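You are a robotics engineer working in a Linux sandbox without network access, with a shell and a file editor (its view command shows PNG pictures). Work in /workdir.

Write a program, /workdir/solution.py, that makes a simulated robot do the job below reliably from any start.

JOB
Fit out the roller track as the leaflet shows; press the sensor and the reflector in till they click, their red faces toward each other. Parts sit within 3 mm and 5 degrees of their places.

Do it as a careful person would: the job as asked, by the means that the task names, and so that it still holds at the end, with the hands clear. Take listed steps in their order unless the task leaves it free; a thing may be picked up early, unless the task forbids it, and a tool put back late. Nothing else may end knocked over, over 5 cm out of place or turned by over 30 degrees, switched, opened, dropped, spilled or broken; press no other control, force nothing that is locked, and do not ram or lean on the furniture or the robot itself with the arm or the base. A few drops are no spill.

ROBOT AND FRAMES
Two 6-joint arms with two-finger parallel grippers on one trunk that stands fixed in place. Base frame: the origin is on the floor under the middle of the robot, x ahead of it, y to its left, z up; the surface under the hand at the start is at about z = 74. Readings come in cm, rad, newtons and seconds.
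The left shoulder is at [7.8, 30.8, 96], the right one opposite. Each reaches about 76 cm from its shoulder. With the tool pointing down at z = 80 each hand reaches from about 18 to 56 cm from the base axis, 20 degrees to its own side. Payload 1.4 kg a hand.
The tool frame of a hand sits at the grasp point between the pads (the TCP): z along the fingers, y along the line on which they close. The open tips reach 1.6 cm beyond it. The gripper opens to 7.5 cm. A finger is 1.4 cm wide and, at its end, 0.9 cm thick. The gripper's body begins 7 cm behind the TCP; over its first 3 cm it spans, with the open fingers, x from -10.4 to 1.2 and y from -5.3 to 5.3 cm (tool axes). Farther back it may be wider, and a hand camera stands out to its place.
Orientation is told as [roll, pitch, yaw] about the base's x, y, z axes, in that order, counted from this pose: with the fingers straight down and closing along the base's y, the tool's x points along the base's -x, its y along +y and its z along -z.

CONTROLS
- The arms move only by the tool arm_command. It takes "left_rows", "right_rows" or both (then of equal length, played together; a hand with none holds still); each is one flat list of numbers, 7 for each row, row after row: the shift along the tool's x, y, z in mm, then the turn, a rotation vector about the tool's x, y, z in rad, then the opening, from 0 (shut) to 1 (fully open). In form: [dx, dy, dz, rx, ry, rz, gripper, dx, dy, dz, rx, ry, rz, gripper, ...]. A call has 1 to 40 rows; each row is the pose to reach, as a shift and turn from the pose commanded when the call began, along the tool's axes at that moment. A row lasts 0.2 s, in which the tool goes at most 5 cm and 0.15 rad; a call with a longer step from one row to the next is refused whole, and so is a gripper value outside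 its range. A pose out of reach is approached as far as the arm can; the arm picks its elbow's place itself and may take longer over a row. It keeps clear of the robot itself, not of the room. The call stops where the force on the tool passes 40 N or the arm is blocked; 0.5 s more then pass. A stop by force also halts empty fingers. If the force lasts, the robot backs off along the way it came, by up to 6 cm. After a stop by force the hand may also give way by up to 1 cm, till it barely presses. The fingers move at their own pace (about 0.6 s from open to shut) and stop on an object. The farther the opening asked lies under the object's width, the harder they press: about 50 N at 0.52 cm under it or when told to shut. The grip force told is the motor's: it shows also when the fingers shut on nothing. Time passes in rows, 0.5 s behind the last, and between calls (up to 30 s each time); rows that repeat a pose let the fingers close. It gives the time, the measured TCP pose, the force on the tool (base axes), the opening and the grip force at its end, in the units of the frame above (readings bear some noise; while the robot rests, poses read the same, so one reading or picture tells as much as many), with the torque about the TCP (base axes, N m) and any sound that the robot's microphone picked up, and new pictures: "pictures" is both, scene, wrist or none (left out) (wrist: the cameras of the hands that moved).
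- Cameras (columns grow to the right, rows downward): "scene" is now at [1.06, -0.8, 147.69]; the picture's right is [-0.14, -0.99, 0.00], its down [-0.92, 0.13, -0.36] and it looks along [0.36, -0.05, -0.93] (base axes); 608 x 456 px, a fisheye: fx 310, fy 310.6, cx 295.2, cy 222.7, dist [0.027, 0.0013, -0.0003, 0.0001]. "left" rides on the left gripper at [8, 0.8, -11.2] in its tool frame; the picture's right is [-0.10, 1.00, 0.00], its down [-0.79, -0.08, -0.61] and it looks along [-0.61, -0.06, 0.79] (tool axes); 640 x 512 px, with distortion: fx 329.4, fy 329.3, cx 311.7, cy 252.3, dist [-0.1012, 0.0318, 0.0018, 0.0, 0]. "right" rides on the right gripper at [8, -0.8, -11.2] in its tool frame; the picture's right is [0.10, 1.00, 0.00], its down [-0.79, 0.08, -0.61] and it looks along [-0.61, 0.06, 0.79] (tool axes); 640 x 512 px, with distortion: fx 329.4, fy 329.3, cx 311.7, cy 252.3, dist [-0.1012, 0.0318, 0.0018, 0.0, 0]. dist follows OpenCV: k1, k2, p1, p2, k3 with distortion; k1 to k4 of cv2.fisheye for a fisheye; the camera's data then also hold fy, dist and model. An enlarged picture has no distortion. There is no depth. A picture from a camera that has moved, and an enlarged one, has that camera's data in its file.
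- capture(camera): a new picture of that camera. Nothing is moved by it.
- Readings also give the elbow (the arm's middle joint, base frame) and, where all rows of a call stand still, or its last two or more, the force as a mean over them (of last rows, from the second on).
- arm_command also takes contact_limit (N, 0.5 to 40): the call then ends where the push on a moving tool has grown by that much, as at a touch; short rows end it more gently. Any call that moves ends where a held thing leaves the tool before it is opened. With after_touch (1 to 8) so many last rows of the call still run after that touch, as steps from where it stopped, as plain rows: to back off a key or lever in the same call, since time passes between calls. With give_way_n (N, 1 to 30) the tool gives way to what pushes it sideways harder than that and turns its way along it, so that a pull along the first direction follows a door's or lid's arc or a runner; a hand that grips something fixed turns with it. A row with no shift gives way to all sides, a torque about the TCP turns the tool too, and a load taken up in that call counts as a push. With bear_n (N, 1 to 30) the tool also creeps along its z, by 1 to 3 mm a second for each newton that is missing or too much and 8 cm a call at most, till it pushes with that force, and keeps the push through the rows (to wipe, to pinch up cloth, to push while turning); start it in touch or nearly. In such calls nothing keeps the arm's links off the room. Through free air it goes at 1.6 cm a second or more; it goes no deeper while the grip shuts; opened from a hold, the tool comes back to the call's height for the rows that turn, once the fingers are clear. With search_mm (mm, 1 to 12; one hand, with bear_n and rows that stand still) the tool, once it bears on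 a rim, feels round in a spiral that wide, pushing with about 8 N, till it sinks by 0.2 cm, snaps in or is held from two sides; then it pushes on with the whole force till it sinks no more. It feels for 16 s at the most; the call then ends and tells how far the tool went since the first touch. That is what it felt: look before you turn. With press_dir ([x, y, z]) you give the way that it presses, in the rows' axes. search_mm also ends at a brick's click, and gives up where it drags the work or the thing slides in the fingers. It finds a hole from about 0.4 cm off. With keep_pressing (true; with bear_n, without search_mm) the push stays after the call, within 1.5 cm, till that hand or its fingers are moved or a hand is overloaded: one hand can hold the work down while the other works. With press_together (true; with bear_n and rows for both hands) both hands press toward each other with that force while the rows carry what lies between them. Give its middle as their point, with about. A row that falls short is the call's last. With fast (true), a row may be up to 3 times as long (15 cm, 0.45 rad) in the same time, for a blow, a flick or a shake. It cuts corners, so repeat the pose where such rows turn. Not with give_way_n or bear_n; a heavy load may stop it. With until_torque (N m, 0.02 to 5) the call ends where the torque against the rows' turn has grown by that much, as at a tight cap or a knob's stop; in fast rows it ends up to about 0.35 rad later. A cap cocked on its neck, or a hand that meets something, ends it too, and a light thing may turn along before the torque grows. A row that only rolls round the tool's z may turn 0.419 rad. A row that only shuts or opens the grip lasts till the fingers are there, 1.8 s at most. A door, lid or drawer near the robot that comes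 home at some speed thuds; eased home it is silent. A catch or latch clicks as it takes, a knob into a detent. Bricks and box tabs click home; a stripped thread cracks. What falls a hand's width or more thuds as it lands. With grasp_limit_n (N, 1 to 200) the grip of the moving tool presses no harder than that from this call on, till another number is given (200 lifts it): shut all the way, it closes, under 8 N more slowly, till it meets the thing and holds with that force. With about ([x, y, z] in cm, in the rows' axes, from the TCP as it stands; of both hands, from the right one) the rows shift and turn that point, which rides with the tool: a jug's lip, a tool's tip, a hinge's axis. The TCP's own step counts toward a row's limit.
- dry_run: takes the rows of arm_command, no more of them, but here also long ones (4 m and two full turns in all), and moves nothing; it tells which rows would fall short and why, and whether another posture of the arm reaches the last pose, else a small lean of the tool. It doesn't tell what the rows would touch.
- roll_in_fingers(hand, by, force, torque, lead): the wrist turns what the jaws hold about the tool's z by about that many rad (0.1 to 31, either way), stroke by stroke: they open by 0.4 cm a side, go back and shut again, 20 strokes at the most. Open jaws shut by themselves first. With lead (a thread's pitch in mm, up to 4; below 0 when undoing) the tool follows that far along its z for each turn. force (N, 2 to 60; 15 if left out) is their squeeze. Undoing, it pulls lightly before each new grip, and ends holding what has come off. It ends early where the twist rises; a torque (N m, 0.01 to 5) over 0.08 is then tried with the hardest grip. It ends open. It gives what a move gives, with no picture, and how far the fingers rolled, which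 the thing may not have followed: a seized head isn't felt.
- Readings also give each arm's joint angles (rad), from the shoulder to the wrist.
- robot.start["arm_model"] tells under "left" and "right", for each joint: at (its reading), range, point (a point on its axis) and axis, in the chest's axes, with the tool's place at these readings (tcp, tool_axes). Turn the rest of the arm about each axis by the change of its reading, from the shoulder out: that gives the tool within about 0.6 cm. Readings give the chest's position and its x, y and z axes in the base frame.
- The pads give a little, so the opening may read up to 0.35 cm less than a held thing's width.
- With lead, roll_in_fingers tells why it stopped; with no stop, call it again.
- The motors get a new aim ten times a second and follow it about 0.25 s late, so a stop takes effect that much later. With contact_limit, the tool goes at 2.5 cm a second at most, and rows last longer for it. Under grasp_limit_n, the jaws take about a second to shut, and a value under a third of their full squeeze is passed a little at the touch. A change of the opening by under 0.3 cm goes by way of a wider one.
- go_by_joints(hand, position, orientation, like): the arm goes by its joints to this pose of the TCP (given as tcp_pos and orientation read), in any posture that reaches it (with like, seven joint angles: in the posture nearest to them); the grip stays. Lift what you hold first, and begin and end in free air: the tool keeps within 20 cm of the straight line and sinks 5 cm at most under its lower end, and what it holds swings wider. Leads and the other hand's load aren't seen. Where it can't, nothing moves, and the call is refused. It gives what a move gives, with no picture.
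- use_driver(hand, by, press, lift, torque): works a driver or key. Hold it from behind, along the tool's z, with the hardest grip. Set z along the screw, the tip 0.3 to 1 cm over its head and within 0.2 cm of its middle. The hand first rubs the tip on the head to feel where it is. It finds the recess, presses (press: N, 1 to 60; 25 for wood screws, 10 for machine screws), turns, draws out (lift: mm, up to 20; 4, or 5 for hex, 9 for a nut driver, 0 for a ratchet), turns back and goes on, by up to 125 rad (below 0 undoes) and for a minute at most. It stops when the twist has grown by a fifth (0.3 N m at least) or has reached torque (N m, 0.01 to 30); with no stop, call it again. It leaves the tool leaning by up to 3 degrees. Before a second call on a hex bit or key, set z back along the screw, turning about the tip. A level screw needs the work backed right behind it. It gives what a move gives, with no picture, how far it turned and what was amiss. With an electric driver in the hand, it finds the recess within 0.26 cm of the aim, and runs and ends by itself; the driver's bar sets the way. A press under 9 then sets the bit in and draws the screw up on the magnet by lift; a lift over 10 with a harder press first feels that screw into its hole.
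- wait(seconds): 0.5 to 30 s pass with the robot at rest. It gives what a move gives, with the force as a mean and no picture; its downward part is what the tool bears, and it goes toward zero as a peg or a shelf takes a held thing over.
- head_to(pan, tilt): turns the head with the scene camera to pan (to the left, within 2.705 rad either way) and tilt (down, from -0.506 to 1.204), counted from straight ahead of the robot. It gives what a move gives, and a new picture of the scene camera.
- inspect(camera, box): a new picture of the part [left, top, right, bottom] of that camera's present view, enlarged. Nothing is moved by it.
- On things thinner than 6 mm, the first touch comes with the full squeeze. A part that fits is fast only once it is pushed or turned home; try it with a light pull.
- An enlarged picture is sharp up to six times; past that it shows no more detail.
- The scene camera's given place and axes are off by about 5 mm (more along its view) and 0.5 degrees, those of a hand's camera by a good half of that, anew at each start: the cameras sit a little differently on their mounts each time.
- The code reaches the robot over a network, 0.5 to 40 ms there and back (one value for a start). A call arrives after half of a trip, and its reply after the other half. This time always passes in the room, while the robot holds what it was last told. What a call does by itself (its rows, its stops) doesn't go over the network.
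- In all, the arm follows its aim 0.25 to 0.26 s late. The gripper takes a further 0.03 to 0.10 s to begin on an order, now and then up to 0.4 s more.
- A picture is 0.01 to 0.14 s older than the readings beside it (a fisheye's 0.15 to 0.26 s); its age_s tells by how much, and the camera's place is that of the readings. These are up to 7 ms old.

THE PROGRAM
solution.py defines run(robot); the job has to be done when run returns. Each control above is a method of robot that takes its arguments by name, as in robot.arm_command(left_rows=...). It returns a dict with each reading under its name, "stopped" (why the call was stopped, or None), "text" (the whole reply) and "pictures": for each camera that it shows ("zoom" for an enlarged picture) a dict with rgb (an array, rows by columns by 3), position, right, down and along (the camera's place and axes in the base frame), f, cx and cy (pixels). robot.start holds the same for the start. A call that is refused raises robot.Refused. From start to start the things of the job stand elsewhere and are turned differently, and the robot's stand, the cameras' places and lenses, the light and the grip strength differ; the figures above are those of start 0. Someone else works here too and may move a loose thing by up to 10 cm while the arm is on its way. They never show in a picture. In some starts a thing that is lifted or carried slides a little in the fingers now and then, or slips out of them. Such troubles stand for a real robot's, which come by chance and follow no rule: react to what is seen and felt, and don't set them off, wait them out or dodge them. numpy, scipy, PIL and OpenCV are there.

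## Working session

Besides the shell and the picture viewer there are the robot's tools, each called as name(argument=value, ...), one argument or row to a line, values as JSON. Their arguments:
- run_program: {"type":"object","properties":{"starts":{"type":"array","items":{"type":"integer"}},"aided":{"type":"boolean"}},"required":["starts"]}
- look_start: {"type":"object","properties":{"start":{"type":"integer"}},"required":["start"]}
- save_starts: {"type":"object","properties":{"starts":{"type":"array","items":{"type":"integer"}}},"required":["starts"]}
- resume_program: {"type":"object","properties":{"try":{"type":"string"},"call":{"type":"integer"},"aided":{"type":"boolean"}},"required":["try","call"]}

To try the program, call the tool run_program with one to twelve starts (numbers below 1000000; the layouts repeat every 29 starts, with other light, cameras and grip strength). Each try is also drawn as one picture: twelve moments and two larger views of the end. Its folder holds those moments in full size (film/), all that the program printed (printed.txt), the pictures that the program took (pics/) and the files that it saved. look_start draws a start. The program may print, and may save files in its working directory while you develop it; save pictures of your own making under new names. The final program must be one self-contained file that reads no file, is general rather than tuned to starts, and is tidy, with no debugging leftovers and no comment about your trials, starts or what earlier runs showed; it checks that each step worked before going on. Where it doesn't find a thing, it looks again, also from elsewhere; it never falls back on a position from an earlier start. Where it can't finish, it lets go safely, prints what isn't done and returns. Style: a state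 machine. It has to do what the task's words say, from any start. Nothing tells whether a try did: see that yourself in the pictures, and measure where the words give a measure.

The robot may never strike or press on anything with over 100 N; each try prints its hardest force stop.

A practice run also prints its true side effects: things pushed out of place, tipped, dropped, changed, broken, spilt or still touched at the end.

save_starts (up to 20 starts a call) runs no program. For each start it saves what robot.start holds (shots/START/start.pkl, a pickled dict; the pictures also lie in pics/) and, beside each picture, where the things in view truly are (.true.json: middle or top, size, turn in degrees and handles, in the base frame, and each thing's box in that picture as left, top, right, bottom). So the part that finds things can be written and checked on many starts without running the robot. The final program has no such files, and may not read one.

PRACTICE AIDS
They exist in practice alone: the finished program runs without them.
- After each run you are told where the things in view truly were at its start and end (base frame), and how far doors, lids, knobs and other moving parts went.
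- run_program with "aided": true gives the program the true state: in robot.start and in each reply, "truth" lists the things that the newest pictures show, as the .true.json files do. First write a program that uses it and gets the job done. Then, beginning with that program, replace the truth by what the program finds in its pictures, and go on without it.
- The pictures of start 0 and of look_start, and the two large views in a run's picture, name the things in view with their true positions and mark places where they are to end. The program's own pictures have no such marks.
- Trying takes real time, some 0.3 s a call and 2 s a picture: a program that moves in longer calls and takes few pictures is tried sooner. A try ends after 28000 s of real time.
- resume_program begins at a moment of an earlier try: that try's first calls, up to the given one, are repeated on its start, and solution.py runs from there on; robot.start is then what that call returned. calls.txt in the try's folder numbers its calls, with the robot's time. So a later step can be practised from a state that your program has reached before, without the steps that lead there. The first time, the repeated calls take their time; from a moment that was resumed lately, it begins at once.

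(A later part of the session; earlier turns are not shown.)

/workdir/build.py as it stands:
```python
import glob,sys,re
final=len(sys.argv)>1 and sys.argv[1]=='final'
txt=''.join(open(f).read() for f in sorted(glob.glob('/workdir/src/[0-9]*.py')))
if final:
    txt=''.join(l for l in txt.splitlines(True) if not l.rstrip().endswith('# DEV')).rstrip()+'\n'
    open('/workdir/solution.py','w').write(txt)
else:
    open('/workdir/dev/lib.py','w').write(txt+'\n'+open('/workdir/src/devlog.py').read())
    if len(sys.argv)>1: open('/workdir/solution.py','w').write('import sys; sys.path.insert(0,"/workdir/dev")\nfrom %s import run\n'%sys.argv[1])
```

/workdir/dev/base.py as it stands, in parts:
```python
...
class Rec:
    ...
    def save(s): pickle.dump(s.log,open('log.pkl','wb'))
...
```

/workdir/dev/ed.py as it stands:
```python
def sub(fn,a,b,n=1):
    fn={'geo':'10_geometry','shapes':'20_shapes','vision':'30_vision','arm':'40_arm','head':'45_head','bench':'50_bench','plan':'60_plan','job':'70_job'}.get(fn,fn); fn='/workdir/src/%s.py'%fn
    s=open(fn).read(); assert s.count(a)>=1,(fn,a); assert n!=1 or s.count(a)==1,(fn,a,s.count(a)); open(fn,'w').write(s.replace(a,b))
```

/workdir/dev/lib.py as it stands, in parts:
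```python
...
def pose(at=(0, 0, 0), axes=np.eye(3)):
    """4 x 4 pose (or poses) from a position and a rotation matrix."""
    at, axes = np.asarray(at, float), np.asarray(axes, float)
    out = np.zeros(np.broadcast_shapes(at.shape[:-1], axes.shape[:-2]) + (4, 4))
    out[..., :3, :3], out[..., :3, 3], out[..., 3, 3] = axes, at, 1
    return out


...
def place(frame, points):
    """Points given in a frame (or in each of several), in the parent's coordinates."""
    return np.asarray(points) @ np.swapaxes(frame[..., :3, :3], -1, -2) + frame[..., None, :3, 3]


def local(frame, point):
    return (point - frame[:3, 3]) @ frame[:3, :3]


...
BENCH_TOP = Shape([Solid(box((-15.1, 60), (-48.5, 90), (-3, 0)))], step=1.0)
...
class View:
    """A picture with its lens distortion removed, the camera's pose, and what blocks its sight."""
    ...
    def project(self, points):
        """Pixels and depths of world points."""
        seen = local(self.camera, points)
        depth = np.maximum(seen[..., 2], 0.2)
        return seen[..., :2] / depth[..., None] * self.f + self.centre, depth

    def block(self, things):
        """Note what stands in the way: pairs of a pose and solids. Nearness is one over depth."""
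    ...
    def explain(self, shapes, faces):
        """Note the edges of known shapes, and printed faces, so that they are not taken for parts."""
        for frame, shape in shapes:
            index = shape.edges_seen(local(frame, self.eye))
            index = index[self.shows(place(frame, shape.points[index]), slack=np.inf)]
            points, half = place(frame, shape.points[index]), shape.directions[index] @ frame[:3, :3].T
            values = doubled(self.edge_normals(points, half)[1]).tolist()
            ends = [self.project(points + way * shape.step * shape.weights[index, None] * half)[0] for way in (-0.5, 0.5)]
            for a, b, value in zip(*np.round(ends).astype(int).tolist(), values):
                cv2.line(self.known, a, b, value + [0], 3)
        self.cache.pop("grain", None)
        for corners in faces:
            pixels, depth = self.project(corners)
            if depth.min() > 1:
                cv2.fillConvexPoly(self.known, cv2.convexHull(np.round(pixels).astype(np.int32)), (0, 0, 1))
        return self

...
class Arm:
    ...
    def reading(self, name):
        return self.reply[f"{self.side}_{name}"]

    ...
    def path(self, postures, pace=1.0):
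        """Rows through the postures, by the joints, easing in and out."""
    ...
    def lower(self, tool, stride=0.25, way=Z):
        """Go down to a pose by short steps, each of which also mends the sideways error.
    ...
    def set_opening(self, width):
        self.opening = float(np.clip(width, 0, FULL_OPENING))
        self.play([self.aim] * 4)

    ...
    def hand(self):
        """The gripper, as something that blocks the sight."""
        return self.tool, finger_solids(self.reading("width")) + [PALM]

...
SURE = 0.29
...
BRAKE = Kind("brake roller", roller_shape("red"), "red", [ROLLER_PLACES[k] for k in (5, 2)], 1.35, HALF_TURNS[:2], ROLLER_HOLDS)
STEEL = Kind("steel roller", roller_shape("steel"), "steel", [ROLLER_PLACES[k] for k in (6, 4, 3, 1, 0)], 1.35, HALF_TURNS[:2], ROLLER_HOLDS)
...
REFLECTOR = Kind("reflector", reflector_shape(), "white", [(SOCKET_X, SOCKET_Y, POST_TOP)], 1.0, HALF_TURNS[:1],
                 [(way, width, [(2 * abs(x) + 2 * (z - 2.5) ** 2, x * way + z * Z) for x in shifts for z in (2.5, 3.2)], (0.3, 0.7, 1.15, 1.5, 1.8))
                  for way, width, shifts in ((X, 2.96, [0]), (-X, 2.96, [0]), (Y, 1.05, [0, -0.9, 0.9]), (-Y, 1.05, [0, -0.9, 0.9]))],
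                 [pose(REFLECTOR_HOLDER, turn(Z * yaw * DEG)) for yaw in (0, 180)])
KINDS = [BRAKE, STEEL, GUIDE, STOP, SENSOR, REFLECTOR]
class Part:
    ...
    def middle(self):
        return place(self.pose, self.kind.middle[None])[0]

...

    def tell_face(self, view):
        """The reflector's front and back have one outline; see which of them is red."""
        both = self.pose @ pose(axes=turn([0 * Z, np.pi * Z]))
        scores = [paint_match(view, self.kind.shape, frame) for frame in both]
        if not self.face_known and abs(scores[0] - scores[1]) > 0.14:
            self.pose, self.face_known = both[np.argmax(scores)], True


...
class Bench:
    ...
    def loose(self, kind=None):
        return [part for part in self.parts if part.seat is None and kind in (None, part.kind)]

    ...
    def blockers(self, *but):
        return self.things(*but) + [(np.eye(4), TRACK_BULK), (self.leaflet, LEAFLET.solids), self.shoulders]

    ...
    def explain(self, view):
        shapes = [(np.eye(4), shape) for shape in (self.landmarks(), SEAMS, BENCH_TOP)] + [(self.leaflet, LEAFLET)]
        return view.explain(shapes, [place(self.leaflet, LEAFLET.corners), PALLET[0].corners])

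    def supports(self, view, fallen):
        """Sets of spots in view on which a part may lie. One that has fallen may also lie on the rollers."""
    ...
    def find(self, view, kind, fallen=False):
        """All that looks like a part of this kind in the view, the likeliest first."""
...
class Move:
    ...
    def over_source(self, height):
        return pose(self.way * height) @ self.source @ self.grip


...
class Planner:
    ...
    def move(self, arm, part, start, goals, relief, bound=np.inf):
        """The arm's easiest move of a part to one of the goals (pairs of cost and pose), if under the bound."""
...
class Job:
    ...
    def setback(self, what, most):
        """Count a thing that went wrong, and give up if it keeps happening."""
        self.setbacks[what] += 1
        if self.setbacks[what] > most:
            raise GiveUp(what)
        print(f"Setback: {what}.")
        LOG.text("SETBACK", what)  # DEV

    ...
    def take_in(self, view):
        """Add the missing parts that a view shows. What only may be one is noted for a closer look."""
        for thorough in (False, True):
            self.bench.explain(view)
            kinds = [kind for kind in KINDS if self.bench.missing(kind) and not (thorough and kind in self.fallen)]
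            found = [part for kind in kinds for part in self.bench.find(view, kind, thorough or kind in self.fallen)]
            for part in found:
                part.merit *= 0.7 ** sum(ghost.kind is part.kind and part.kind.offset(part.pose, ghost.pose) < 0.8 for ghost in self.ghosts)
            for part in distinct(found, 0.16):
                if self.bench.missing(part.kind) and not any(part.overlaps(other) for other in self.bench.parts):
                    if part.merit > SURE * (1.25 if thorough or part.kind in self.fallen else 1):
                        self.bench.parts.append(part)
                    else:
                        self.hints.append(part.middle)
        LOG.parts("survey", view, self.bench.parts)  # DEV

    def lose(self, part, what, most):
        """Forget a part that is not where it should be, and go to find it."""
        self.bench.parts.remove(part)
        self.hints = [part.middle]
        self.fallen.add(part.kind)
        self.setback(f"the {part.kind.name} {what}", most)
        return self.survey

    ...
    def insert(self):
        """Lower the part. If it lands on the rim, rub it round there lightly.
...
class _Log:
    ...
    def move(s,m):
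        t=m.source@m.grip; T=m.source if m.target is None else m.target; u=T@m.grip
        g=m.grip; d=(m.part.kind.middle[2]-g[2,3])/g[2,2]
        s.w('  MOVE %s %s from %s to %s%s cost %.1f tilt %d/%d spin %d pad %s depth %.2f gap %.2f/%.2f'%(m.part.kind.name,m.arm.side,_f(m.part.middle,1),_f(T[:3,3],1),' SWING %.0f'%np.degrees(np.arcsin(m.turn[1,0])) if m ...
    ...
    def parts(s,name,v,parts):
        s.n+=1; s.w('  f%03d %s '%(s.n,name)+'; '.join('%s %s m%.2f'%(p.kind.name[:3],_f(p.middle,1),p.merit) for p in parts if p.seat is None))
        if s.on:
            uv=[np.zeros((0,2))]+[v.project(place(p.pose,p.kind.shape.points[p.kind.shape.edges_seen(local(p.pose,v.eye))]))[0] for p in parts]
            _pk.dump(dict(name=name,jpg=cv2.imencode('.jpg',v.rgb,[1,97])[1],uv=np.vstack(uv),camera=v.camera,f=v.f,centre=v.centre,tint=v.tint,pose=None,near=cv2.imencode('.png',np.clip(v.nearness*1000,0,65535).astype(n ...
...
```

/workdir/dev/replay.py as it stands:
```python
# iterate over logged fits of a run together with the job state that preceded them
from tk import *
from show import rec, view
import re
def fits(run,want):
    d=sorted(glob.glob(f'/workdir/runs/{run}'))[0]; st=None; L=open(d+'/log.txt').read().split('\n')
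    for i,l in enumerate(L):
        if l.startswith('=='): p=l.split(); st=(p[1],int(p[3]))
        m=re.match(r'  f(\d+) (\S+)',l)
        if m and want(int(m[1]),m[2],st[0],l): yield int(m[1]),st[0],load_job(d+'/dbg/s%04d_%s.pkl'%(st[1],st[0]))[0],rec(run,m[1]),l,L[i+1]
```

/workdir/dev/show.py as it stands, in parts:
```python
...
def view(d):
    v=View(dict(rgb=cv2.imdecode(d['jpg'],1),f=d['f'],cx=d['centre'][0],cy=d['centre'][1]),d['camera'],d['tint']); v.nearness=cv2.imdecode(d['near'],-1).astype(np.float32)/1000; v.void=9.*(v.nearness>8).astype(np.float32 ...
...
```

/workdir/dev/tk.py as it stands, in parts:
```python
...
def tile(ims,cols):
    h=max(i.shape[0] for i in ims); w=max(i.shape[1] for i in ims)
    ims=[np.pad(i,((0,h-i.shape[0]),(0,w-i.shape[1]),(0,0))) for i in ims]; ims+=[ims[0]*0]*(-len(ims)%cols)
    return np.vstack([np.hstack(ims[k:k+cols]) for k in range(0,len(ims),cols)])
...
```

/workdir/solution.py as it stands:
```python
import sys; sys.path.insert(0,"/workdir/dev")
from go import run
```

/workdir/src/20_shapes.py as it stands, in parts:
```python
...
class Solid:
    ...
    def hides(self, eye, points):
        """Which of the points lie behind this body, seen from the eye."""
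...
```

```bash
cd /workdir/dev && cat > e2.py <<'E'
from ed import sub
sub('bench','''    def supports(self, view, fallen):
        """Sets of spots in view on which a part may lie. One that has fallen may also lie on the rollers."""''','''    def supports(self, view, kind, fallen):
        """Sets of spots in view on which a part may lie. One that has fallen may also bridge the rails or lie on the rollers."""''')
sub('bench','''        return [spots[heights < 1.9]] + [on_top] * fallen''','''        return [spots[heights < 1.9]] + [on_top] * bool(fallen and (kind.radius > 4 or self.parts != self.loose()))''')
sub('bench','self.supports(view, fallen)','self.supports(view, kind, fallen)')
sub('job','''        """Fit a part where it is believed to lie, or in a seat."""
        view.block([arm.hand()] + self.bench.blockers(part))
''','''        """Fit a part where it is believed to lie, or in a seat. The pale rails must not pass for the reflector."""
        view.block([arm.hand()] + self.bench.blockers(part))
        if part.kind is REFLECTOR and seat is None and view.anchored:
            self.bench.explain(view)
''')
sub('job','''        self.ghosts.append(part)
        return self.lose(part, "is not where it was seen", 6)

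    def grasp(self):''','''        return self.disbelieve(part)

    def grasp(self):''')
sub('job','''    # ---- states: getting to know the bench''','''    def disbelieve(self, part):
        """Nothing is where the part was seen, so what showed there counts for less from now on."""
        self.ghosts.append(part)
        return self.lose(part, "is not where it was seen", 6)

    # ---- states: getting to know the bench''')
sub('job','''        tool = move.over_source(0)
        arm.lower(move.over_source(1.2), 0.6, move.way)''','''        tool, empty = move.over_source(0), False
        arm.lower(move.over_source(1.2), 0.6, move.way)''')
sub('job','''                return self.carry
            arm.set_opening(move.width + 2 * move.gap)''','''                return self.carry
            empty = arm.reading("width") < 0.2 and move.width > 1
            arm.set_opening(move.width + 2 * move.gap)''')
sub('job','''        self.planner.failed.append(tool)
        self.setback(f"the grip on''','''        self.planner.failed.append(tool)
        if empty:
            return self.disbelieve(part)
        self.setback(f"the grip on''')
E
python e2.py && cd .. && python build.py && python - <<'E'
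import sys; sys.path.insert(0,'/workdir/dev')
from lib import *
print([(k.name,round(k.radius,1)) for k in KINDS])
E
cd dev; cat > surv1.py <<'E'
# head survey replay: surv1.py TAG half
from replay import *
tag,half=sys.argv[1],int(sys.argv[2]); runs=sorted(os.path.basename(d) for d in glob.glob('/workdir/runs/03[35]_*')+glob.glob('/workdir/runs/030_*'))[half::2]
for run in runs:
    for n,st,job,d,l,nx in fits(run,lambda n,name,st,l: name=='survey' and st=='survey' and n<8):
        v=view(d); job.bench.parts[:]=[]; job.take_in(v)
        old=[(m[0],np.array([float(x) for x in m[1].split()]),float(m[2])) for m in re.findall(r'(\w+) \[(.*?)\] m([\d.]+)',l)]
        new=[(p.kind.name[:3],p.middle,p.merit) for p in job.bench.parts]; s=''
        for k,at,m in old:
            c=[x for x in new if x[0]==k and np.linalg.norm(x[1]-at)<.6]
            if not c: s+=f' LOST {k} {at} {m:.2f}'
            elif abs(c[0][2]-m)>.04: s+=f' {k} {at} {m:.2f}->{c[0][2]:.2f}'
        for k,at,m in new:
            if not [x for x in old if x[0]==k and np.linalg.norm(x[1]-at)<.6]: s+=f' NEW {k} {at.round(1)} {m:.2f}'
        print(run,len(old),len(new),s,flush=True)
E
(timeout 570 python surv1.py a 0 > /tmp/s0.txt & timeout 570 python surv1.py a 1 > /tmp/s1.txt; wait); cat /tmp/s0.txt /tmp/s1.txt
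```

```text
[('brake roller', np.float64(5.1)), ('steel roller', np.float64(5.1)), ('side guide', np.float64(14.0)), ('end stop', np.float64(6.7)), ('sensor', np.float64(2.7)), ('reflector', np.float64(3.0))]
030_start29 12 12  bra [-13.   20.    1.1] 0.77->0.72 bra [ 8.  44.1  1.2] 0.72->0.62
030_start32 12 12  bra [13.8 17.2  1.1] 0.73->0.64
030_start38 12 12  bra [12.3 40.7  1.8] 0.78->0.68 bra [16.  30.4  1.4] 0.72->0.67
030_start40 12 12  ste [-2.1  2.7  2. ] 0.49->0.33
030_start42 12 12  ste [ 0.1 11.9  1.9] 0.64->0.57
030_start65 12 12 
033_start58 12 12  bra [-13.   20.    1.1] 0.75->0.70
033_start61 12 12  bra [13.8 17.2  1.1] 0.72->0.67
033_start63 12 12  ste [-1.1  6.2  1.9] 0.64->0.55 ste [-8.3 46.3  1.1] 0.53->0.49
033_start67 12 12  bra [12.3 40.7  1.8] 0.80->0.71
033_start69 12 11  sen [ 10.3 -20.6   2.6] 0.58->0.53 LOST ste [-2.1  2.7  1.9] 0.43
033_start71 12 12  bra [-4.5 44.2  1.5] 0.74->0.69 bra [16.5 42.1  1.3] 0.74->0.67 ste [ 0.1 11.9  1.9] 0.66->0.60
035_start95 11 11  bra [18.8 28.4  1.1] 0.61->0.55 bra [-1.6 -0.6  1.9] 0.54->0.40
030_start30 12 12  bra [-12.5   3.6   1.1] 0.75->0.71
030_start33 12 12  bra [ 7.  22.8  1.6] 0.73->0.66 bra [23.4 34.5  1.1] 0.61->0.48 ste [-0.4 44.5  1.1] 0.59->0.55
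030_start39 12 12  bra [-12.8  37.    1.1] 0.79->0.74 bra [10.5  4.3  1.1] 0.66->0.59
030_start41 12 12 
030_start60 12 12  LOST ste [8.2 4.1 1.9] 0.32 NEW ste [-1.6  9.3  6. ] 0.45
030_start66 11 11  bra [-1.6 -0.6  1.9] 0.54->0.37
033_start59 12 12  bra [-12.5   3.6   1.1] 0.76->0.70 ref [ -1.  -14.8   3.7] 0.53->0.47
033_start62 12 12  bra [ 7.  22.8  1.6] 0.73->0.68 bra [23.4 34.5  1.1] 0.60->0.51 ref [ 11.3 -12.8   2.9] 0.56->0.43
033_start64 12 12 
033_start68 12 12  bra [10.5  4.3  1.1] 0.67->0.61 ste [ 4.8 45.7  1.1] 0.55->0.49
033_start70 12 12  bra [-13.2  18.6   1.1] 0.71->0.64
033_start72 12 12  bra [23.  30.   1.1] 0.70->0.59
```

```bash
cd /workdir/dev && cat > surv2.py <<'E'
from replay import *
import lib,inspect,textwrap
src=textwrap.dedent(inspect.getsource(View.explain)); NEW=View.explain
ns={}; exec(src.replace(', slack=np.inf',''),lib.__dict__,ns); OLD=ns['explain']; S=lib.SEAMS
for run in sys.argv[1:]:
    for n,st,job,d,l,nx in fits(run,lambda n,name,st,l: name=='survey' and st=='survey' and n<8):
        ims=[]
        for name,ex,seams in(('old',OLD,BENCH_TOP),('new',NEW,S)):
            View.explain=ex; lib.SEAMS=seams; v=view(d); job.bench.parts[:]=[]; job.bench.explain(v)
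            ps=[p for k in (BRAKE,STEEL,REFLECTOR) for p in job.bench.find(v,k)]
            print(run,name,[(p.kind.name[:3],p.middle.round(1).tolist(),round(float(p.merit),2)) for p in ps if np.abs(p.middle[:2]).max()<18 and p.merit>.2],flush=True)
            im=v.rgb.copy(); im[np.abs(v.known[...,:2]).sum(-1)>0]//=2; c=v.project(np.array([[0,0,2.]]))[0][0].astype(int); ims.append(im[c[1]-130:c[1]+130,c[0]-300:c[0]+300])
        ims.append(v.rgb[c[1]-130:c[1]+130,c[0]-300:c[0]+300]); save('surv_%s.png'%run[-2:],cv2.resize(tile(ims,1),None,fx=1.6,fy=1.6))
E
(python surv2.py 030_start40 030_start60 033_start62 & python surv2.py 033_start69 030_start66 033_start63; wait)
```

```text
030_start40 old [('ste', [-2.0, 2.7, 1.9], 0.34)]
033_start69 old [('ste', [-2.1, 2.7, 1.9], 0.29)]
030_start40 new [('ste', [-2.0, 2.7, 1.9], 0.33)]
033_start69 new [('ste', [-2.1, 2.7, 1.9], 0.29)]
030_start60 old [('ste', [1.2, 9.6, 1.9], 0.72)]
030_start66 old [('bra', [-1.6, -0.6, 1.9], 0.37), ('ste', [-10.6, 17.6, 1.1], 0.63)]
030_start60 new [('ste', [1.2, 9.6, 1.9], 0.72)]
030_start66 new [('bra', [-1.6, -0.6, 1.9], 0.37), ('ste', [-10.6, 17.6, 1.1], 0.63)]
033_start62 old [('ste', [-6.1, 17.7, 2.2], 0.7), ('ref', [11.3, -12.8, 2.9], 0.43), ('ref', [-9.3, 17.2, 3.3], 0.2)]
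033_start63 old [('ste', [-1.1, 6.2, 1.9], 0.55)]
033_start62 new [('ste', [-6.1, 17.7, 2.2], 0.7), ('ref', [11.3, -12.8, 2.9], 0.43), ('ref', [-9.3, 17.2, 3.3], 0.2)]
033_start63 new [('ste', [-1.1, 6.2, 1.9], 0.55)]
```

View /workdir/pics/surv_40.png

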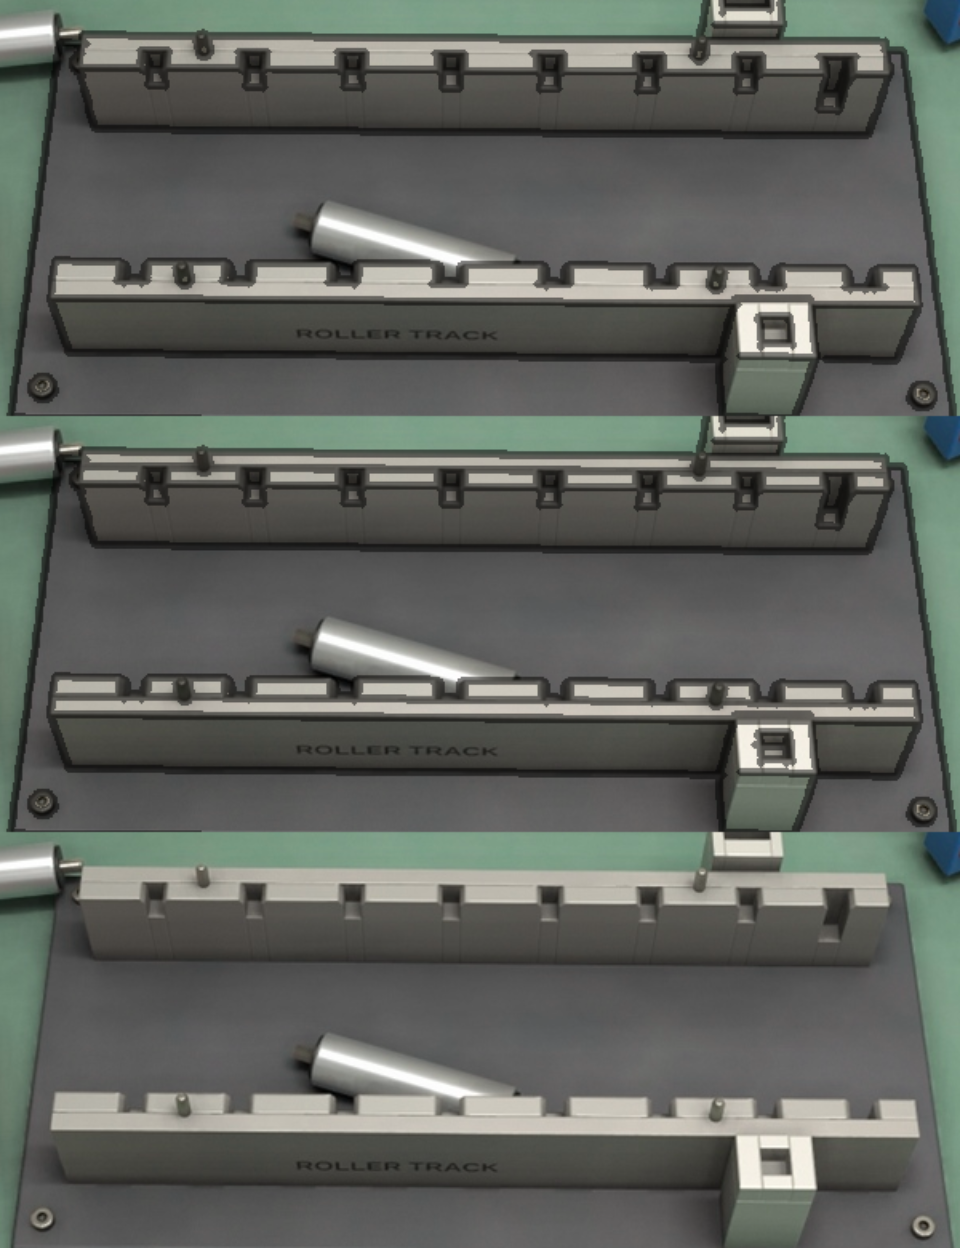

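```bash
cd /workdir && grep -n "survey \|SETBACK\|PRECAUTION\|MOVE" runs/030_start60/log.txt | cut -c1-420 | head -24; cd dev; python show.py 030_start60 3 -s1400
```

```text
7:== survey call 5 t 8 real 21
8:  f003 survey sid [5.7 -28.6 1.0] m0.80; bra [3.6 31.1 1.7] m0.76; sid [3.8 -24.8 1.0] m0.73; ste [1.2 9.6 1.9] m0.73; end [10.1 -38.5 5.0] m0.70; ste [-4.4 21.6 1.2] m0.68; bra [17.0 29.5 1.1] m0.62; ste [6.0 46.6 1.1] m0.62; ste [-7.3 46.2 1.1] m0.61; ref [-0.2 -34.4 2.9] m0.58; sen [-5.9 -46.7 2.6] m0.60; ste [8.2 4.1 1.9] m0.32
29:  MOVE steel roller left from [1.2 9.6 1.9] to [-5.2 31.1 1.7] ASIDE cost 17.3 tilt 16/15 spin -6 pad [-1.6 0.0] depth 1.25 gap 0.50/1.30
88:  MOVE brake roller left from [3.6 31.1 1.7] to [0.0 5.3 4.5] cost 3.8 tilt 22/22 spin 0 pad [0.8 0.0] depth 1.40 gap 1.30/1.30
155:  MOVE brake roller right from [0.0 5.3 4.5] to [0.0 -6.7 4.5] cost 18.7 tilt 15/15 spin 0 pad [0.0 0.0] depth 0.80 gap 1.30/1.30
221:  MOVE brake roller left from [17.0 29.5 1.1] to [0.0 5.3 4.5] cost 16.3 tilt 29/22 spin 19 pad [0.0 0.0] depth 1.75 gap 0.25/1.30
283:  MOVE steel roller left from [6.0 46.6 1.1] to [0.0 13.3 4.5] cost 5.0 tilt 14/15 spin 0 pad [0.0 0.0] depth 1.10 gap 0.80/1.30
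346:  MOVE steel roller left from [-5.1 31.0 1.7] to [0.0 9.3 4.5] cost 6.7 tilt 14/15 spin 0 pad [-0.0 0.0] depth 1.25 gap 1.30/0.50
411:  MOVE steel roller left from [-7.3 46.2 1.1] to [0.0 1.3 4.5] cost 7.6 tilt 22/22 spin 0 pad [-1.6 0.0] depth 1.25 gap 0.80/0.50
475:  MOVE steel roller right from [-4.3 21.6 1.1] to [0.0 -10.7 4.5] cost 8.9 tilt 37/37 spin 6 pad [0.0 0.0] depth 1.75 gap 0.80/0.50
541:  MOVE steel roller left from [8.2 4.1 1.9] to [-4.2 29.1 1.7] ASIDE cost 55.3 tilt 15/7 spin -13 pad [5.1 0.0] depth 1.26 gap 0.10/1.30
567:  # SETBACK the steel roller slipped out of the fingers
568:== survey call 362 t 741 real 959
571:  f121 survey sid [5.6 -28.6 1.0] m0.81; sid [3.8 -24.8 1.0] m0.73; end [10.1 -38.5 5.0] m0.70; ste [10.2 12.7 1.1] m0.60; ref [-0.2 -34.4 2.9] m0.58; sen [-5.9 -46.7 2.6] m0.60
575:  MOVE steel roller left from [10.2 12.7 1.1] to [-4.2 29.1 1.7] ASIDE cost 30.3 tilt 15/15 spin 0 pad [3.3 0.0] depth 1.75 gap 0.50/1.30
581:  # PRECAUTION ('new grip', <lib.Part object at 0x7fa06298b380>)
583:  MOVE steel roller left from [10.2 12.7 1.1] to [-4.2 29.1 1.7] ASIDE cost 33.6 tilt 29/29 spin 0 pad [3.3 0.0] depth 1.75 gap 0.12/1.30
607:  # SETBACK the steel roller slipped out of the fingers
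608:== survey call 392 t 832 real 1122
611:  f128 survey sid [5.6 -28.6 1.0] m0.80; sid [3.8 -24.8 1.0] m0.73; end [10.1 -38.5 5.0] m0.70; ste [10.0 21.9 1.6] m0.70; ref [-0.2 -34.4 2.9] m0.58; sen [-5.9 -46.7 2.6] m0.60
615:  MOVE steel roller left from [10.0 21.9 1.6] to [0.0 -2.7 4.5] cost 6.5 tilt 30/37 spin 6 pad [0.0 0.0] depth 1.10 gap 1.30/0.50
676:  MOVE side guide right from [3.8 -24.8 1.0] to [-5.2 1.3 6.4] cost 3.9 tilt 0/0 spin 0 pad [0.0 -3.2] depth 1.20 gap 0.50/1.30
749:  MOVE side guide right from [5.6 -28.6 1.0] to [5.2 1.3 6.4] cost 2.9 tilt 22/22 spin 0 pad [0.0 -5.4] depth 1.35 gap 1.30/1.30
774:  # SETBACK the side guide slipped out of the fingers
```

View /workdir/pics/show.png

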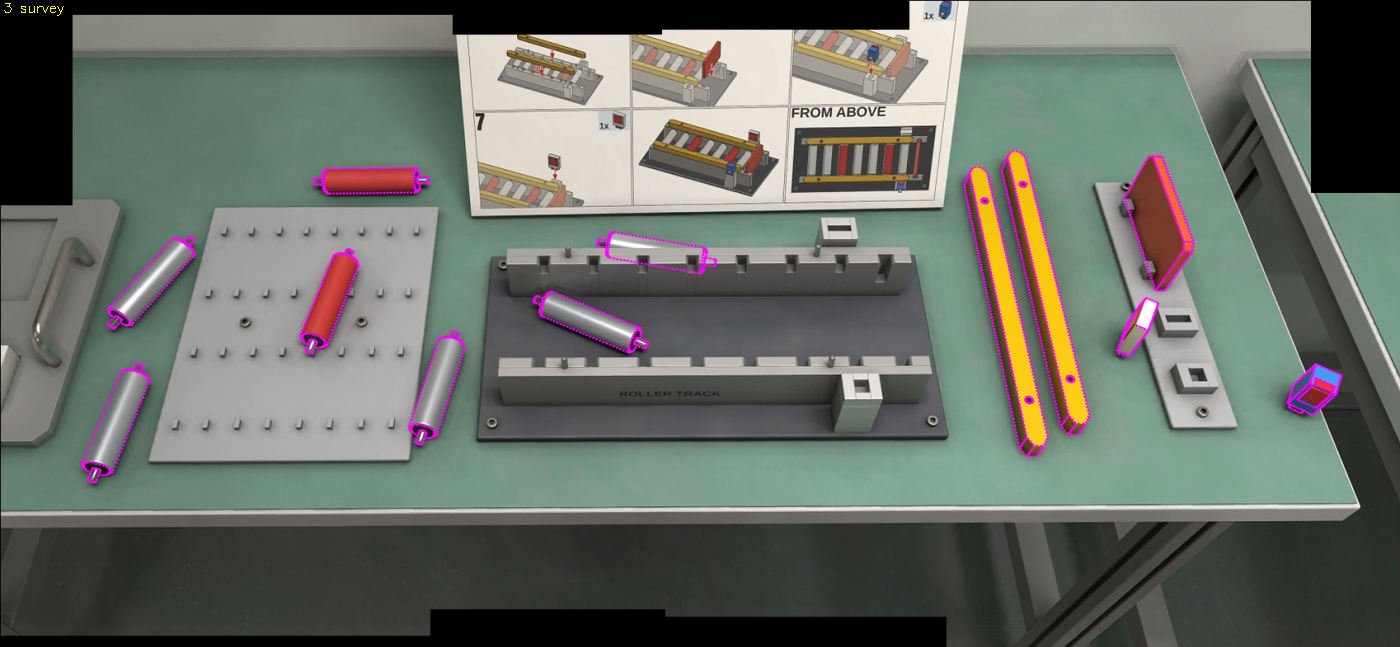

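```bash
cd /workdir/dev && cat > e3.py <<'E'
from ed import sub
sub('bench','''    def tell_face(self, view):''','''    def covers(self, other, eye):
        """Whether, seen from the eye, this part lies mostly over the other."""
        beyond = place(self.pose, self.kind.cloud + self.kind.middle) + self.pose[:3, 3] - eye
        return other.kind.shape.solids[0].hides(local(other.pose, eye), local(other.pose, beyond)).mean() > 0.5

    def tell_face(self, view):''')
sub('job','''                    if part.merit > SURE * (1.25 if thorough or part.kind in self.fallen else 1):''','''                    doubts = (thorough or part.kind in self.fallen) + 2 * any(part.covers(other, view.eye) for other in self.bench.loose())
                    if part.merit > SURE * 1.25**doubts:''')
E
python e3.py && cd .. && python build.py && cd dev && sed -i 's/runs=sorted(.*$/runs=sys.argv[3:]/' surv1.py && (python surv1.py a 0 030_start60 033_start69 035_start95 & python surv1.py a 0 033_start62 030_start30 033_start70; wait); cat ../src/60_plan.py
```

```text
033_start62 12 12  bra [ 7.  22.8  1.6] 0.73->0.68 bra [23.4 34.5  1.1] 0.60->0.51 ref [ 11.3 -12.8   2.9] 0.56->0.43
030_start60 12 11  LOST ste [8.2 4.1 1.9] 0.32
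030_start30 12 12  bra [-12.5   3.6   1.1] 0.75->0.71
033_start69 12 11  sen [ 10.3 -20.6   2.6] 0.58->0.53 LOST ste [-2.1  2.7  1.9] 0.43
033_start70 12 12  bra [-13.2  18.6   1.1] 0.71->0.64
035_start95 11 11  bra [18.8 28.4  1.1] 0.61->0.55 bra [-1.6 -0.6  1.9] 0.54->0.40
# ---------------------------------------------------------------------------------- planning

# How far each finger stands off a part, the margins asked beside and under it, and the cost.
# The first is a last resort for picking up: a finger may graze what is next to the part.
ROOMS = ((0.1, 0.0, -0.2, 20.0), (0.12, 0.1, 0.0, 9.0), (0.25, 0.2, 0.17, 3.0), (0.5, 0.2, 0.17, 1.5), (0.8, 0.3, 0.17, 0.3), (1.3, 0.5, 0.17, 0.0))
DETOUR = 4.0


def posture_costs(arm, tools, relief):
    """What it costs to have the hand's body at each pose; infinite where it cannot be."""
    costs = np.full(len(tools), np.inf)
    live = (tools[:, 2, 2] < -0.4) & (np.linalg.norm(tools[:, :2, 3] - arm.shoulder[:2], axis=1) < 75)
    live[live] = relief.clearance(tools[live], BODY_POINTS, 0.5) > 0.3
    if live.any():
        room = np.minimum(arm.solve(tools[live])[1], arm.solve(raised(tools[live], 3.0))[1])
        crowding = sum(ramp(relief.clearance(tools[live], BODY_POINTS, margin), margin + 0.5, 0) for margin in (1.0, 2.0))
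        eyes = (raised(tools[live], 3.0) @ arm.mount)[:, None, :3, 3]
        rays = eyes + (tools[live, None, :3, 3] - eyes) * span(0.1, 0.6, 0.1)[:, None]
        blind = (relief.under(rays, 2.0) > np.maximum(rays[..., 2], 10)).any(1)
        costs[live] = np.where(room > 0.02, 5 * ramp(room, 0.4, 0.03) ** 2 + 1.5 * crowding + 12 * blind, np.inf)
    return costs


def grip_costs(arm, tools, widths, relief, weight=1.0, rooms=ROOMS):
    """What it costs to have the fingers round a part at each pose, and how far they may stand off."""
    costs, gaps = np.full(len(tools), np.inf), np.zeros(len(tools))
    for width in np.unique(widths):
        free = widths == width
        for room, beside, under, cost in rooms:
            free[free] = relief.clearance(tools[free], finger_points(width + 2 * room), beside) > under
            costs[free], gaps[free] = weight * cost, room
        free, fins = (widths == width) & (gaps > 0), finger_points(width + 1.0)
        costs[free] += 1.5 * (relief.clearance(tools[free], fins[fins[:, 2] < 0], 0.5) < 0.4)
        costs[free] += 1.8 * ramp(relief.clearance(tools[free], fins, 0.5), 0.4, 0.1)
    costs[gaps > 0] += posture_costs(arm, tools[gaps > 0], relief)
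    return costs, gaps


class Move:
    """One arm takes a part from `source` to `target`; these are poses of the part.

    `grip` is the tool's pose in the part's frame, `seat` the place in the track, if it goes to one.
    `entry` is how deep it goes into a seat or a berth. A move without a target only closes the fingers on the part.
    """

    def __init__(self, arm, part, cost, start, pick, gap, target=None, release_gap=0.0, goal=None):
        self.arm, self.part, self.cost, kind = arm, part, cost, part.kind
        self.source, self.grip, self.width = start @ kind.turns[pick[0]], kind.grips[pick[1]], kind.widths[pick[1]]
        self.turn, self.gap, self.target, self.release_gap = inverse(part.pose) @ self.source, gap, target, release_gap
        self.seat = goal if among(goal, kind.places) else None
        self.entry = kind.entry if among(goal, kind.places + list(kind.berths)) else 0.0
        self.gripped = None

    @property
    def way(self):
        """The side from which the hand comes."""
        return self.source[:3, 2] if self.part.kind.rolls else Z

    def over_source(self, height):
        return pose(self.way * height) @ self.source @ self.grip


def among(frame, frames):
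    return any(frame is other for other in frames)


def cheapest(moves):
    return min((move for move in moves if move), key=lambda move: move.cost, default=None)


class Planner:
    """Decides which part goes where next, by which arm and in which grip."""

    def __init__(self, bench, arms):
        self.bench, self.arms, self.failed, self.sights = bench, arms, [], []

    def pick_costs(self, arm, kind, start, picks, relief):
        """What each of these picks costs for a part that lies at `start`, and how far the fingers may stand off."""
        turns, grips = picks.T
        tools = start @ kind.turns[turns] @ kind.grips[grips]
        costs, gaps = grip_costs(arm, tools, kind.widths[grips], relief)
        for tool in self.failed:
            costs += 4 * (np.linalg.norm(gap(tool, tools) * (1, 1, 1, 6, 6, 6), axis=1) < 1.5)
        return costs + kind.pick_costs[turns, grips], gaps

    def move(self, arm, part, start, goals, relief, bound=np.inf):
        """The arm's easiest move of a part to one of the goals (pairs of cost and pose), if under the bound."""
        kind, best = part.kind, None
        ends = (np.array([frame for _, frame in goals])[:, None] @ kind.twins).reshape(-1, 4, 4)
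        extras = np.repeat([cost for cost, _ in goals], len(kind.twins))
        weight = 1.0 if kind.clicks and not among(goals[0][1], kind.places) else 0.4
        for batch in kind.batches:
            turns, grips = batch.T
            if kind.pick_costs[turns[0], grips[0]] + extras.min() >= bound:
                break
            costs, gaps = self.pick_costs(arm, kind, start, batch, relief)
            order = np.argsort(costs)[:np.sum(costs + extras.min() < bound)]
            order = order[np.sort(np.unique(grips[order], return_index=True)[1])][:max(16, 600 // len(ends))]
            if len(order):
                tools = (ends[:, None] @ kind.grips[grips[order]]).reshape(-1, 4, 4)
                put_costs, put_gaps = grip_costs(arm, tools, np.tile(kind.widths[grips[order]], len(ends)), relief, weight, ROOMS[1:])
                totals = put_costs + np.add.outer(extras, costs[order]).ravel()
                if totals.min() < bound:
                    end, pick = divmod(totals.argmin(), len(order))
                    bound, pick = totals.min(), order[pick]
                    best = Move(arm, part, bound, start, batch[pick], gaps[pick], ends[end], put_gaps[totals.argmin()], goals[end // len(kind.twins)][1])
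        return best

    def direct(self, parts, places, *ignored):
        """The easiest move of one of the parts to one of the places, the first place preferred."""
        goals, reliefs = list(enumerate(places)), [self.bench.relief(part, *ignored) for part in parts]
        for bound in (8.0, np.inf):
            best = None
            for (part, relief), arm in itertools.product(zip(parts, reliefs), self.arms):
                best = self.move(arm, part, part.pose, goals, relief, best.cost if best else bound) or best
            if best:
                return best
        return None

    def relay(self, parts, places):
        """A seated roller is moved on, to leave its place to one that cannot be brought so far."""
        seated = [other for other in self.bench.parts if other.kind is parts[0].kind and other.seat is not None]
        for move in sorted(filter(None, (self.direct([other], places) for other in seated)), key=lambda move: move.cost):
            if onward := self.direct(parts, [move.part.seat], move.part):
                move.cost += onward.cost + DETOUR / 2
                return move
        return None

    def grippers(self, part, *ignored):
        """The arms that can grip a part."""
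        relief = self.bench.relief(part, *ignored)
        return [arm for arm in self.arms
                if any(np.isfinite(self.pick_costs(arm, part.kind, part.pose, batch, relief)[0]).any() for batch in part.kind.batches)]

    def swing(self, part):
        """The fingers close askew on one end of a roller, and so swing it round to where it can be gripped."""
        kind, relief, itself, moves = part.kind, self.bench.relief(part), Relief([part.thing]), []
        picks = np.vstack(kind.batches)
        grips = kind.turns[picks[:, 0]] @ kind.grips[picks[:, 1]]
        pads = grips[:, 0, 3] - grips[:, 0, 2] * grips[:, 2, 3] / grips[:, 2, 2]
        for end, angle, room in itertools.product((-2.9, 2.9), np.array([-50, -35, -20, 20, 35, 50]) * DEG, (1.3, 2.5)):
            sweep = part.pose @ pose(end * X, turn(np.outer(np.linspace(0, angle, 10), Z))) @ pose(-end * X)
            if relief.clearance(sweep, kind.cloud, 0).min() > -0.2 and sweep[-1, 0, 3] > BENCH_X[0] + 7:
                clear = np.abs(pads - end) < 0.6
                for obstacles in (itself, relief):
                    clear[clear] = obstacles.clearance(sweep[-1] @ grips[clear], finger_points(ROLLER_WIDTH + 2 * room), 0.2) > 0.17
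                for arm in self.arms if clear.any() else ():
                    costs, gaps = self.pick_costs(arm, kind, sweep[-1], picks[clear], relief)
                    costs = np.where(gaps == ROOMS[-1][0], costs + 3 * DETOUR + 6 * abs(angle) + room, np.inf)
                    if np.isfinite(costs.min()):
                        moves.append(Move(arm, part, costs.min(), sweep[-1], picks[clear][costs.argmin()], room))
        return cheapest(moves)

    def free_spots(self, part, arm, relief):
        """Costs and poses for putting the part down on open, level bench beside the track."""
        kind, ranked = part.kind, []
        spots = lattice(span(BENCH_X[0] + 7, 26, 1.0), span(BENCH_Y[0] + 7, 50, 1.0), [0])
        spots = spots[(np.abs(spots[:, 0]) > 10) | (np.abs(spots[:, 1]) > 19.5)]
        spots[:, 2] = self.bench.fixed.under(spots)
        spots = spots[spots[:, 2] < 0.7]
        lying = max(kind.rests, key=lambda rest: rest[2] @ part.pose[2, :3])
        for rest, yaw in itertools.product([lying] + [kind.rests[0]] * (lying is not kind.rests[0]), span(0, 330, 30) * DEG):
            if yaw < np.pi or len(kind.twins) == 1:
                frames = kind.lying(turn(Z * yaw) @ rest, spots)
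                points = place(frames, kind.cloud[::4])
                level = (np.abs(relief.under(points) - spots[:, 2:]).max(1) < 0.05) & (points[..., 0].min(1) > BENCH_X[0] + 2)
                crowding = np.array([relief.under(points, margin).max(1) - spots[:, 2] for margin in (0.6, 1.5, 3.0)])
                cost = (2 * ramp(crowding[1:], 0, 2.5).sum(0) + spots[:, 2] + np.linalg.norm(spots - part.middle, axis=1) / 30
                        + ((np.linalg.norm(spots[:, :2] - arm.shoulder[:2], axis=1) - 40) / 16) ** 2 + kind.rolls * abs(np.sin(yaw)))
                cost[~level | (crowding[0] > 0.05)] = np.inf
                for rank in range(4):
                    if np.isfinite(cost.min()):
                        best = cost.argmin()
                        ranked.append((cost[best] + rank, cost[best], frames[best]))
                        cost[np.linalg.norm(spots - spots[best], axis=1) < 8] = np.inf
        return [entry[1:] for entry in sorted(ranked, key=lambda entry: entry[0])[:24]]

    def aside(self, part):
        """A move to a berth or a spot on the bench from which the part can be taken on to its place."""
        kind, relief, moves = part.kind, self.bench.relief(part), []
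        later = Relief([(seat, other.shape.solids) for other in KINDS[2:KINDS.index(kind)] for seat in other.places], relief)
        places = [(0, seat) for seat in self.bench.open_places(kind) or kind.places]
        berths = [(-6.0, berth) for berth in kind.berths
                  if np.linalg.norm(gap(berth, part.pose)[:2]) > 1 and relief.clearance(berth, kind.cloud[kind.cloud[:, 2] > 0.3], 0.6) > 0]
        for arm in self.grippers(part):
            goals = []
            for cost, frame in berths + self.free_spots(part, arm, relief):
                onward = cheapest(self.move(other, part, frame, places, later, 9.0) for other in self.arms)
                goals.append((cost + DETOUR + (onward.cost if onward else 15), frame))
            moves.append(goals and self.move(arm, part, part.pose, goals, relief))
        return cheapest(moves)

    def unblock(self, part):
        """A move that takes away what keeps the fingers from a part."""
        others = [other for other in self.bench.parts if other is not part and not (other.kind.clicks and other.seat is not None)]
        for other in sorted(others, key=lambda other: np.linalg.norm(other.middle - part.middle) - other.kind.radius)[:3]:
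            if self.grippers(part, other) and (move := self.aside(other)):
                return move
        return None

    def next_move(self, kind):
        """The next move toward seating the parts of this kind. The track is cleared first."""
        places = self.bench.open_places(kind)
        inside = sorted((part for part in self.bench.loose() if part.in_track), key=lambda part: part.kind is kind)
        parts = inside or self.bench.loose(kind)
        if len(inside) > 1 or parts[0].kind is not kind:
            move = next(filter(None, map(self.aside, inside)), None)
        else:
            move = self.direct(parts, places)
            if not move or move.cost > 9:
                move = cheapest([move, kind.rolls and self.relay(parts, places)] + [self.aside(part) for part in ([move.part] if move else parts)])
        if not move or move.cost > 4 * DETOUR:
            move = cheapest([move] + [self.swing(part) for part in ([move.part] if move else parts) if part.kind.rolls and part.seat is None])
        return move or next(filter(None, map(self.unblock, parts)), None)

    def viewpoint(self, point, part=None, facing=np.zeros(3)):
        """An arm and a pose from which its camera sees a point: from above, from a new side and, if given, along a line."""
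        relief, screen, options = self.bench.relief(), self.bench.relief(part), []
        earlier = np.reshape([sight for target, sight in self.sights if np.linalg.norm(target - point) < 2], (-1, 3))
        for arm in self.arms:
            heading = turn(Z * np.arctan2(*(point - arm.shoulder)[1::-1]))
            axes = [heading @ turn(-Y * lean) @ turn(Z * yaw) @ TOOL_DOWN for lean in span(-10, 40, 10) * DEG for yaw in span(-105, 105, 15) * DEG]
            tools = np.vstack([pose(point, axes) @ pose((ahead, 0, -12)) for ahead in (-2, 3, 8)])
            sights = unit((tools @ arm.mount)[:, :3, 3] - point)
            costs = posture_costs(arm, tools, relief) - 12 * sights[:, 2] - 12 * np.abs(sights @ facing)
            rays = point + sights[:, None] * span(1.2, 14, 0.25)[:, None]
            costs += sum(5 * (screen.under(rays, margin) > rays[..., 2]).any(1) for margin in (0.1, 0.6))
            costs += 4 * ramp(sights @ earlier.T, 0.9, 1).sum(1)
            costs[relief.clearance(tools, finger_points(FULL_OPENING), 2.0) < 2.5] = np.inf
            options.append((costs.min(), arm, tools[costs.argmin()], sights[costs.argmin()]))
        cost, arm, tool, sight = min(options, key=lambda option: option[0])
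        self.sights.append((point, sight))
        return (arm, tool) if np.isfinite(cost) else (None, None)


def escape(arm, joints, points, relief):
    """Postures that lead from this one up into free air, and their clearances.

    After the first bit, the way bends aside from what is tall and from the edge of the arm's reach.
    """
    steps = np.vstack([[1.5 * Z]] + [ring(rise * Z, radius, count=8) for rise in (1.5, 0) for radius in (0.8, 1.8)])
    postures, clearances = [joints], [relief.clearance(arm.tool_at(joints), points, 2.0)]
    while clearances[-1] < 14 and len(postures) < 18:
        tools = pose(steps) @ arm.tool_at(postures[-1])
        tried, room = arm.solve(tools)
        touch, near, wide = (np.minimum(relief.clearance(tools, points, margin), 14) for margin in (0.3, 1.0, 2.0))
        merit = touch + near + wide - np.linalg.norm(steps[:, :2], axis=1) * (1.5 + 3 * (touch[0] < 2))
        merit[(room < 0.02) | (touch < min(touch[0], 0.3))] = -np.inf
        if np.isinf(merit.max()):
            break
        postures.append(tried[merit.argmax()])
        clearances.append(wide[merit.argmax()])
    return postures, np.array(clearances)


def crossings(arm, start, end):
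    """Ways from one posture to another: direct, drawn in toward the shoulder, and with the arm folded."""
    direct = np.linspace(start, end, 7)
    yield list(direct)
    for pull, picks in itertools.product((3, 6, 10, 14, 19), ([0, 1, 2, 3, 4, 5, 6], [0, 0, 2, 3, 4, 6, 6])):
        tools = arm.tool_at(direct[picks])
        inward = unit((arm.shoulder - tools[:, :3, 3]) * (1, 1, 0)) * np.array([0, 0.9, 1, 1, 1, 0.9, 0])[:, None]
        postures, room = arm.solve(pose(pull * inward) @ tools)
        if room[1:-1].min() > 0.02:
            yield list(postures)
    for folded in (0.5, 1):
        middle = direct[3].copy()
        middle[1:5] += folded * (arm.PARKED - middle)[1:5]
        yield [start, middle, end]


def plan_route(arm, goal, relief, load):
    """Legs (lists of postures) from here to the goal: up, across and down. None if there is no way.

    A load is kept low and over the bench.
    """
    points = np.vstack([finger_points(round(max(arm.opening, arm.reading("width")), 1))[::2], BODY_POINTS, load])
    routes, escapes = [], [escape(arm, joints, points, relief) for joints in (arm.aim, goal)]
    for margin, heights in ((2.0, (2.5, 4.5, 7.0, 10.5)), (2.0, (13.5,)), (1.0, (4.5, 7.0, 10.5, 13.5))):
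        for height in heights:
            up, down = (postures[:1 + np.argmax(np.minimum(clearances, height))] for postures, clearances in escapes)
            for across in crossings(arm, up[-1], down[-1]):
                tools = arm.tool_at(subdivided(across, 42 // (len(across) - 1)))
                if relief.clearance(tools, points, margin).min() > 0.9 * margin:
                    cost = tools[:, 2, 3].mean() + len(load[:1]) * 10 * ramp(tools[:, 0, 3], BENCH_X[0] + 8, BENCH_X[0]).max()
                    routes.append((cost, [leg for leg in (up, across, down[::-1]) if len(leg) > 1]))
                    break
        if routes:
            return min(routes, key=lambda route: route[0])[1]
    return None
```

```bash
cd /workdir && python build.py go
```

```text
(no output)
```

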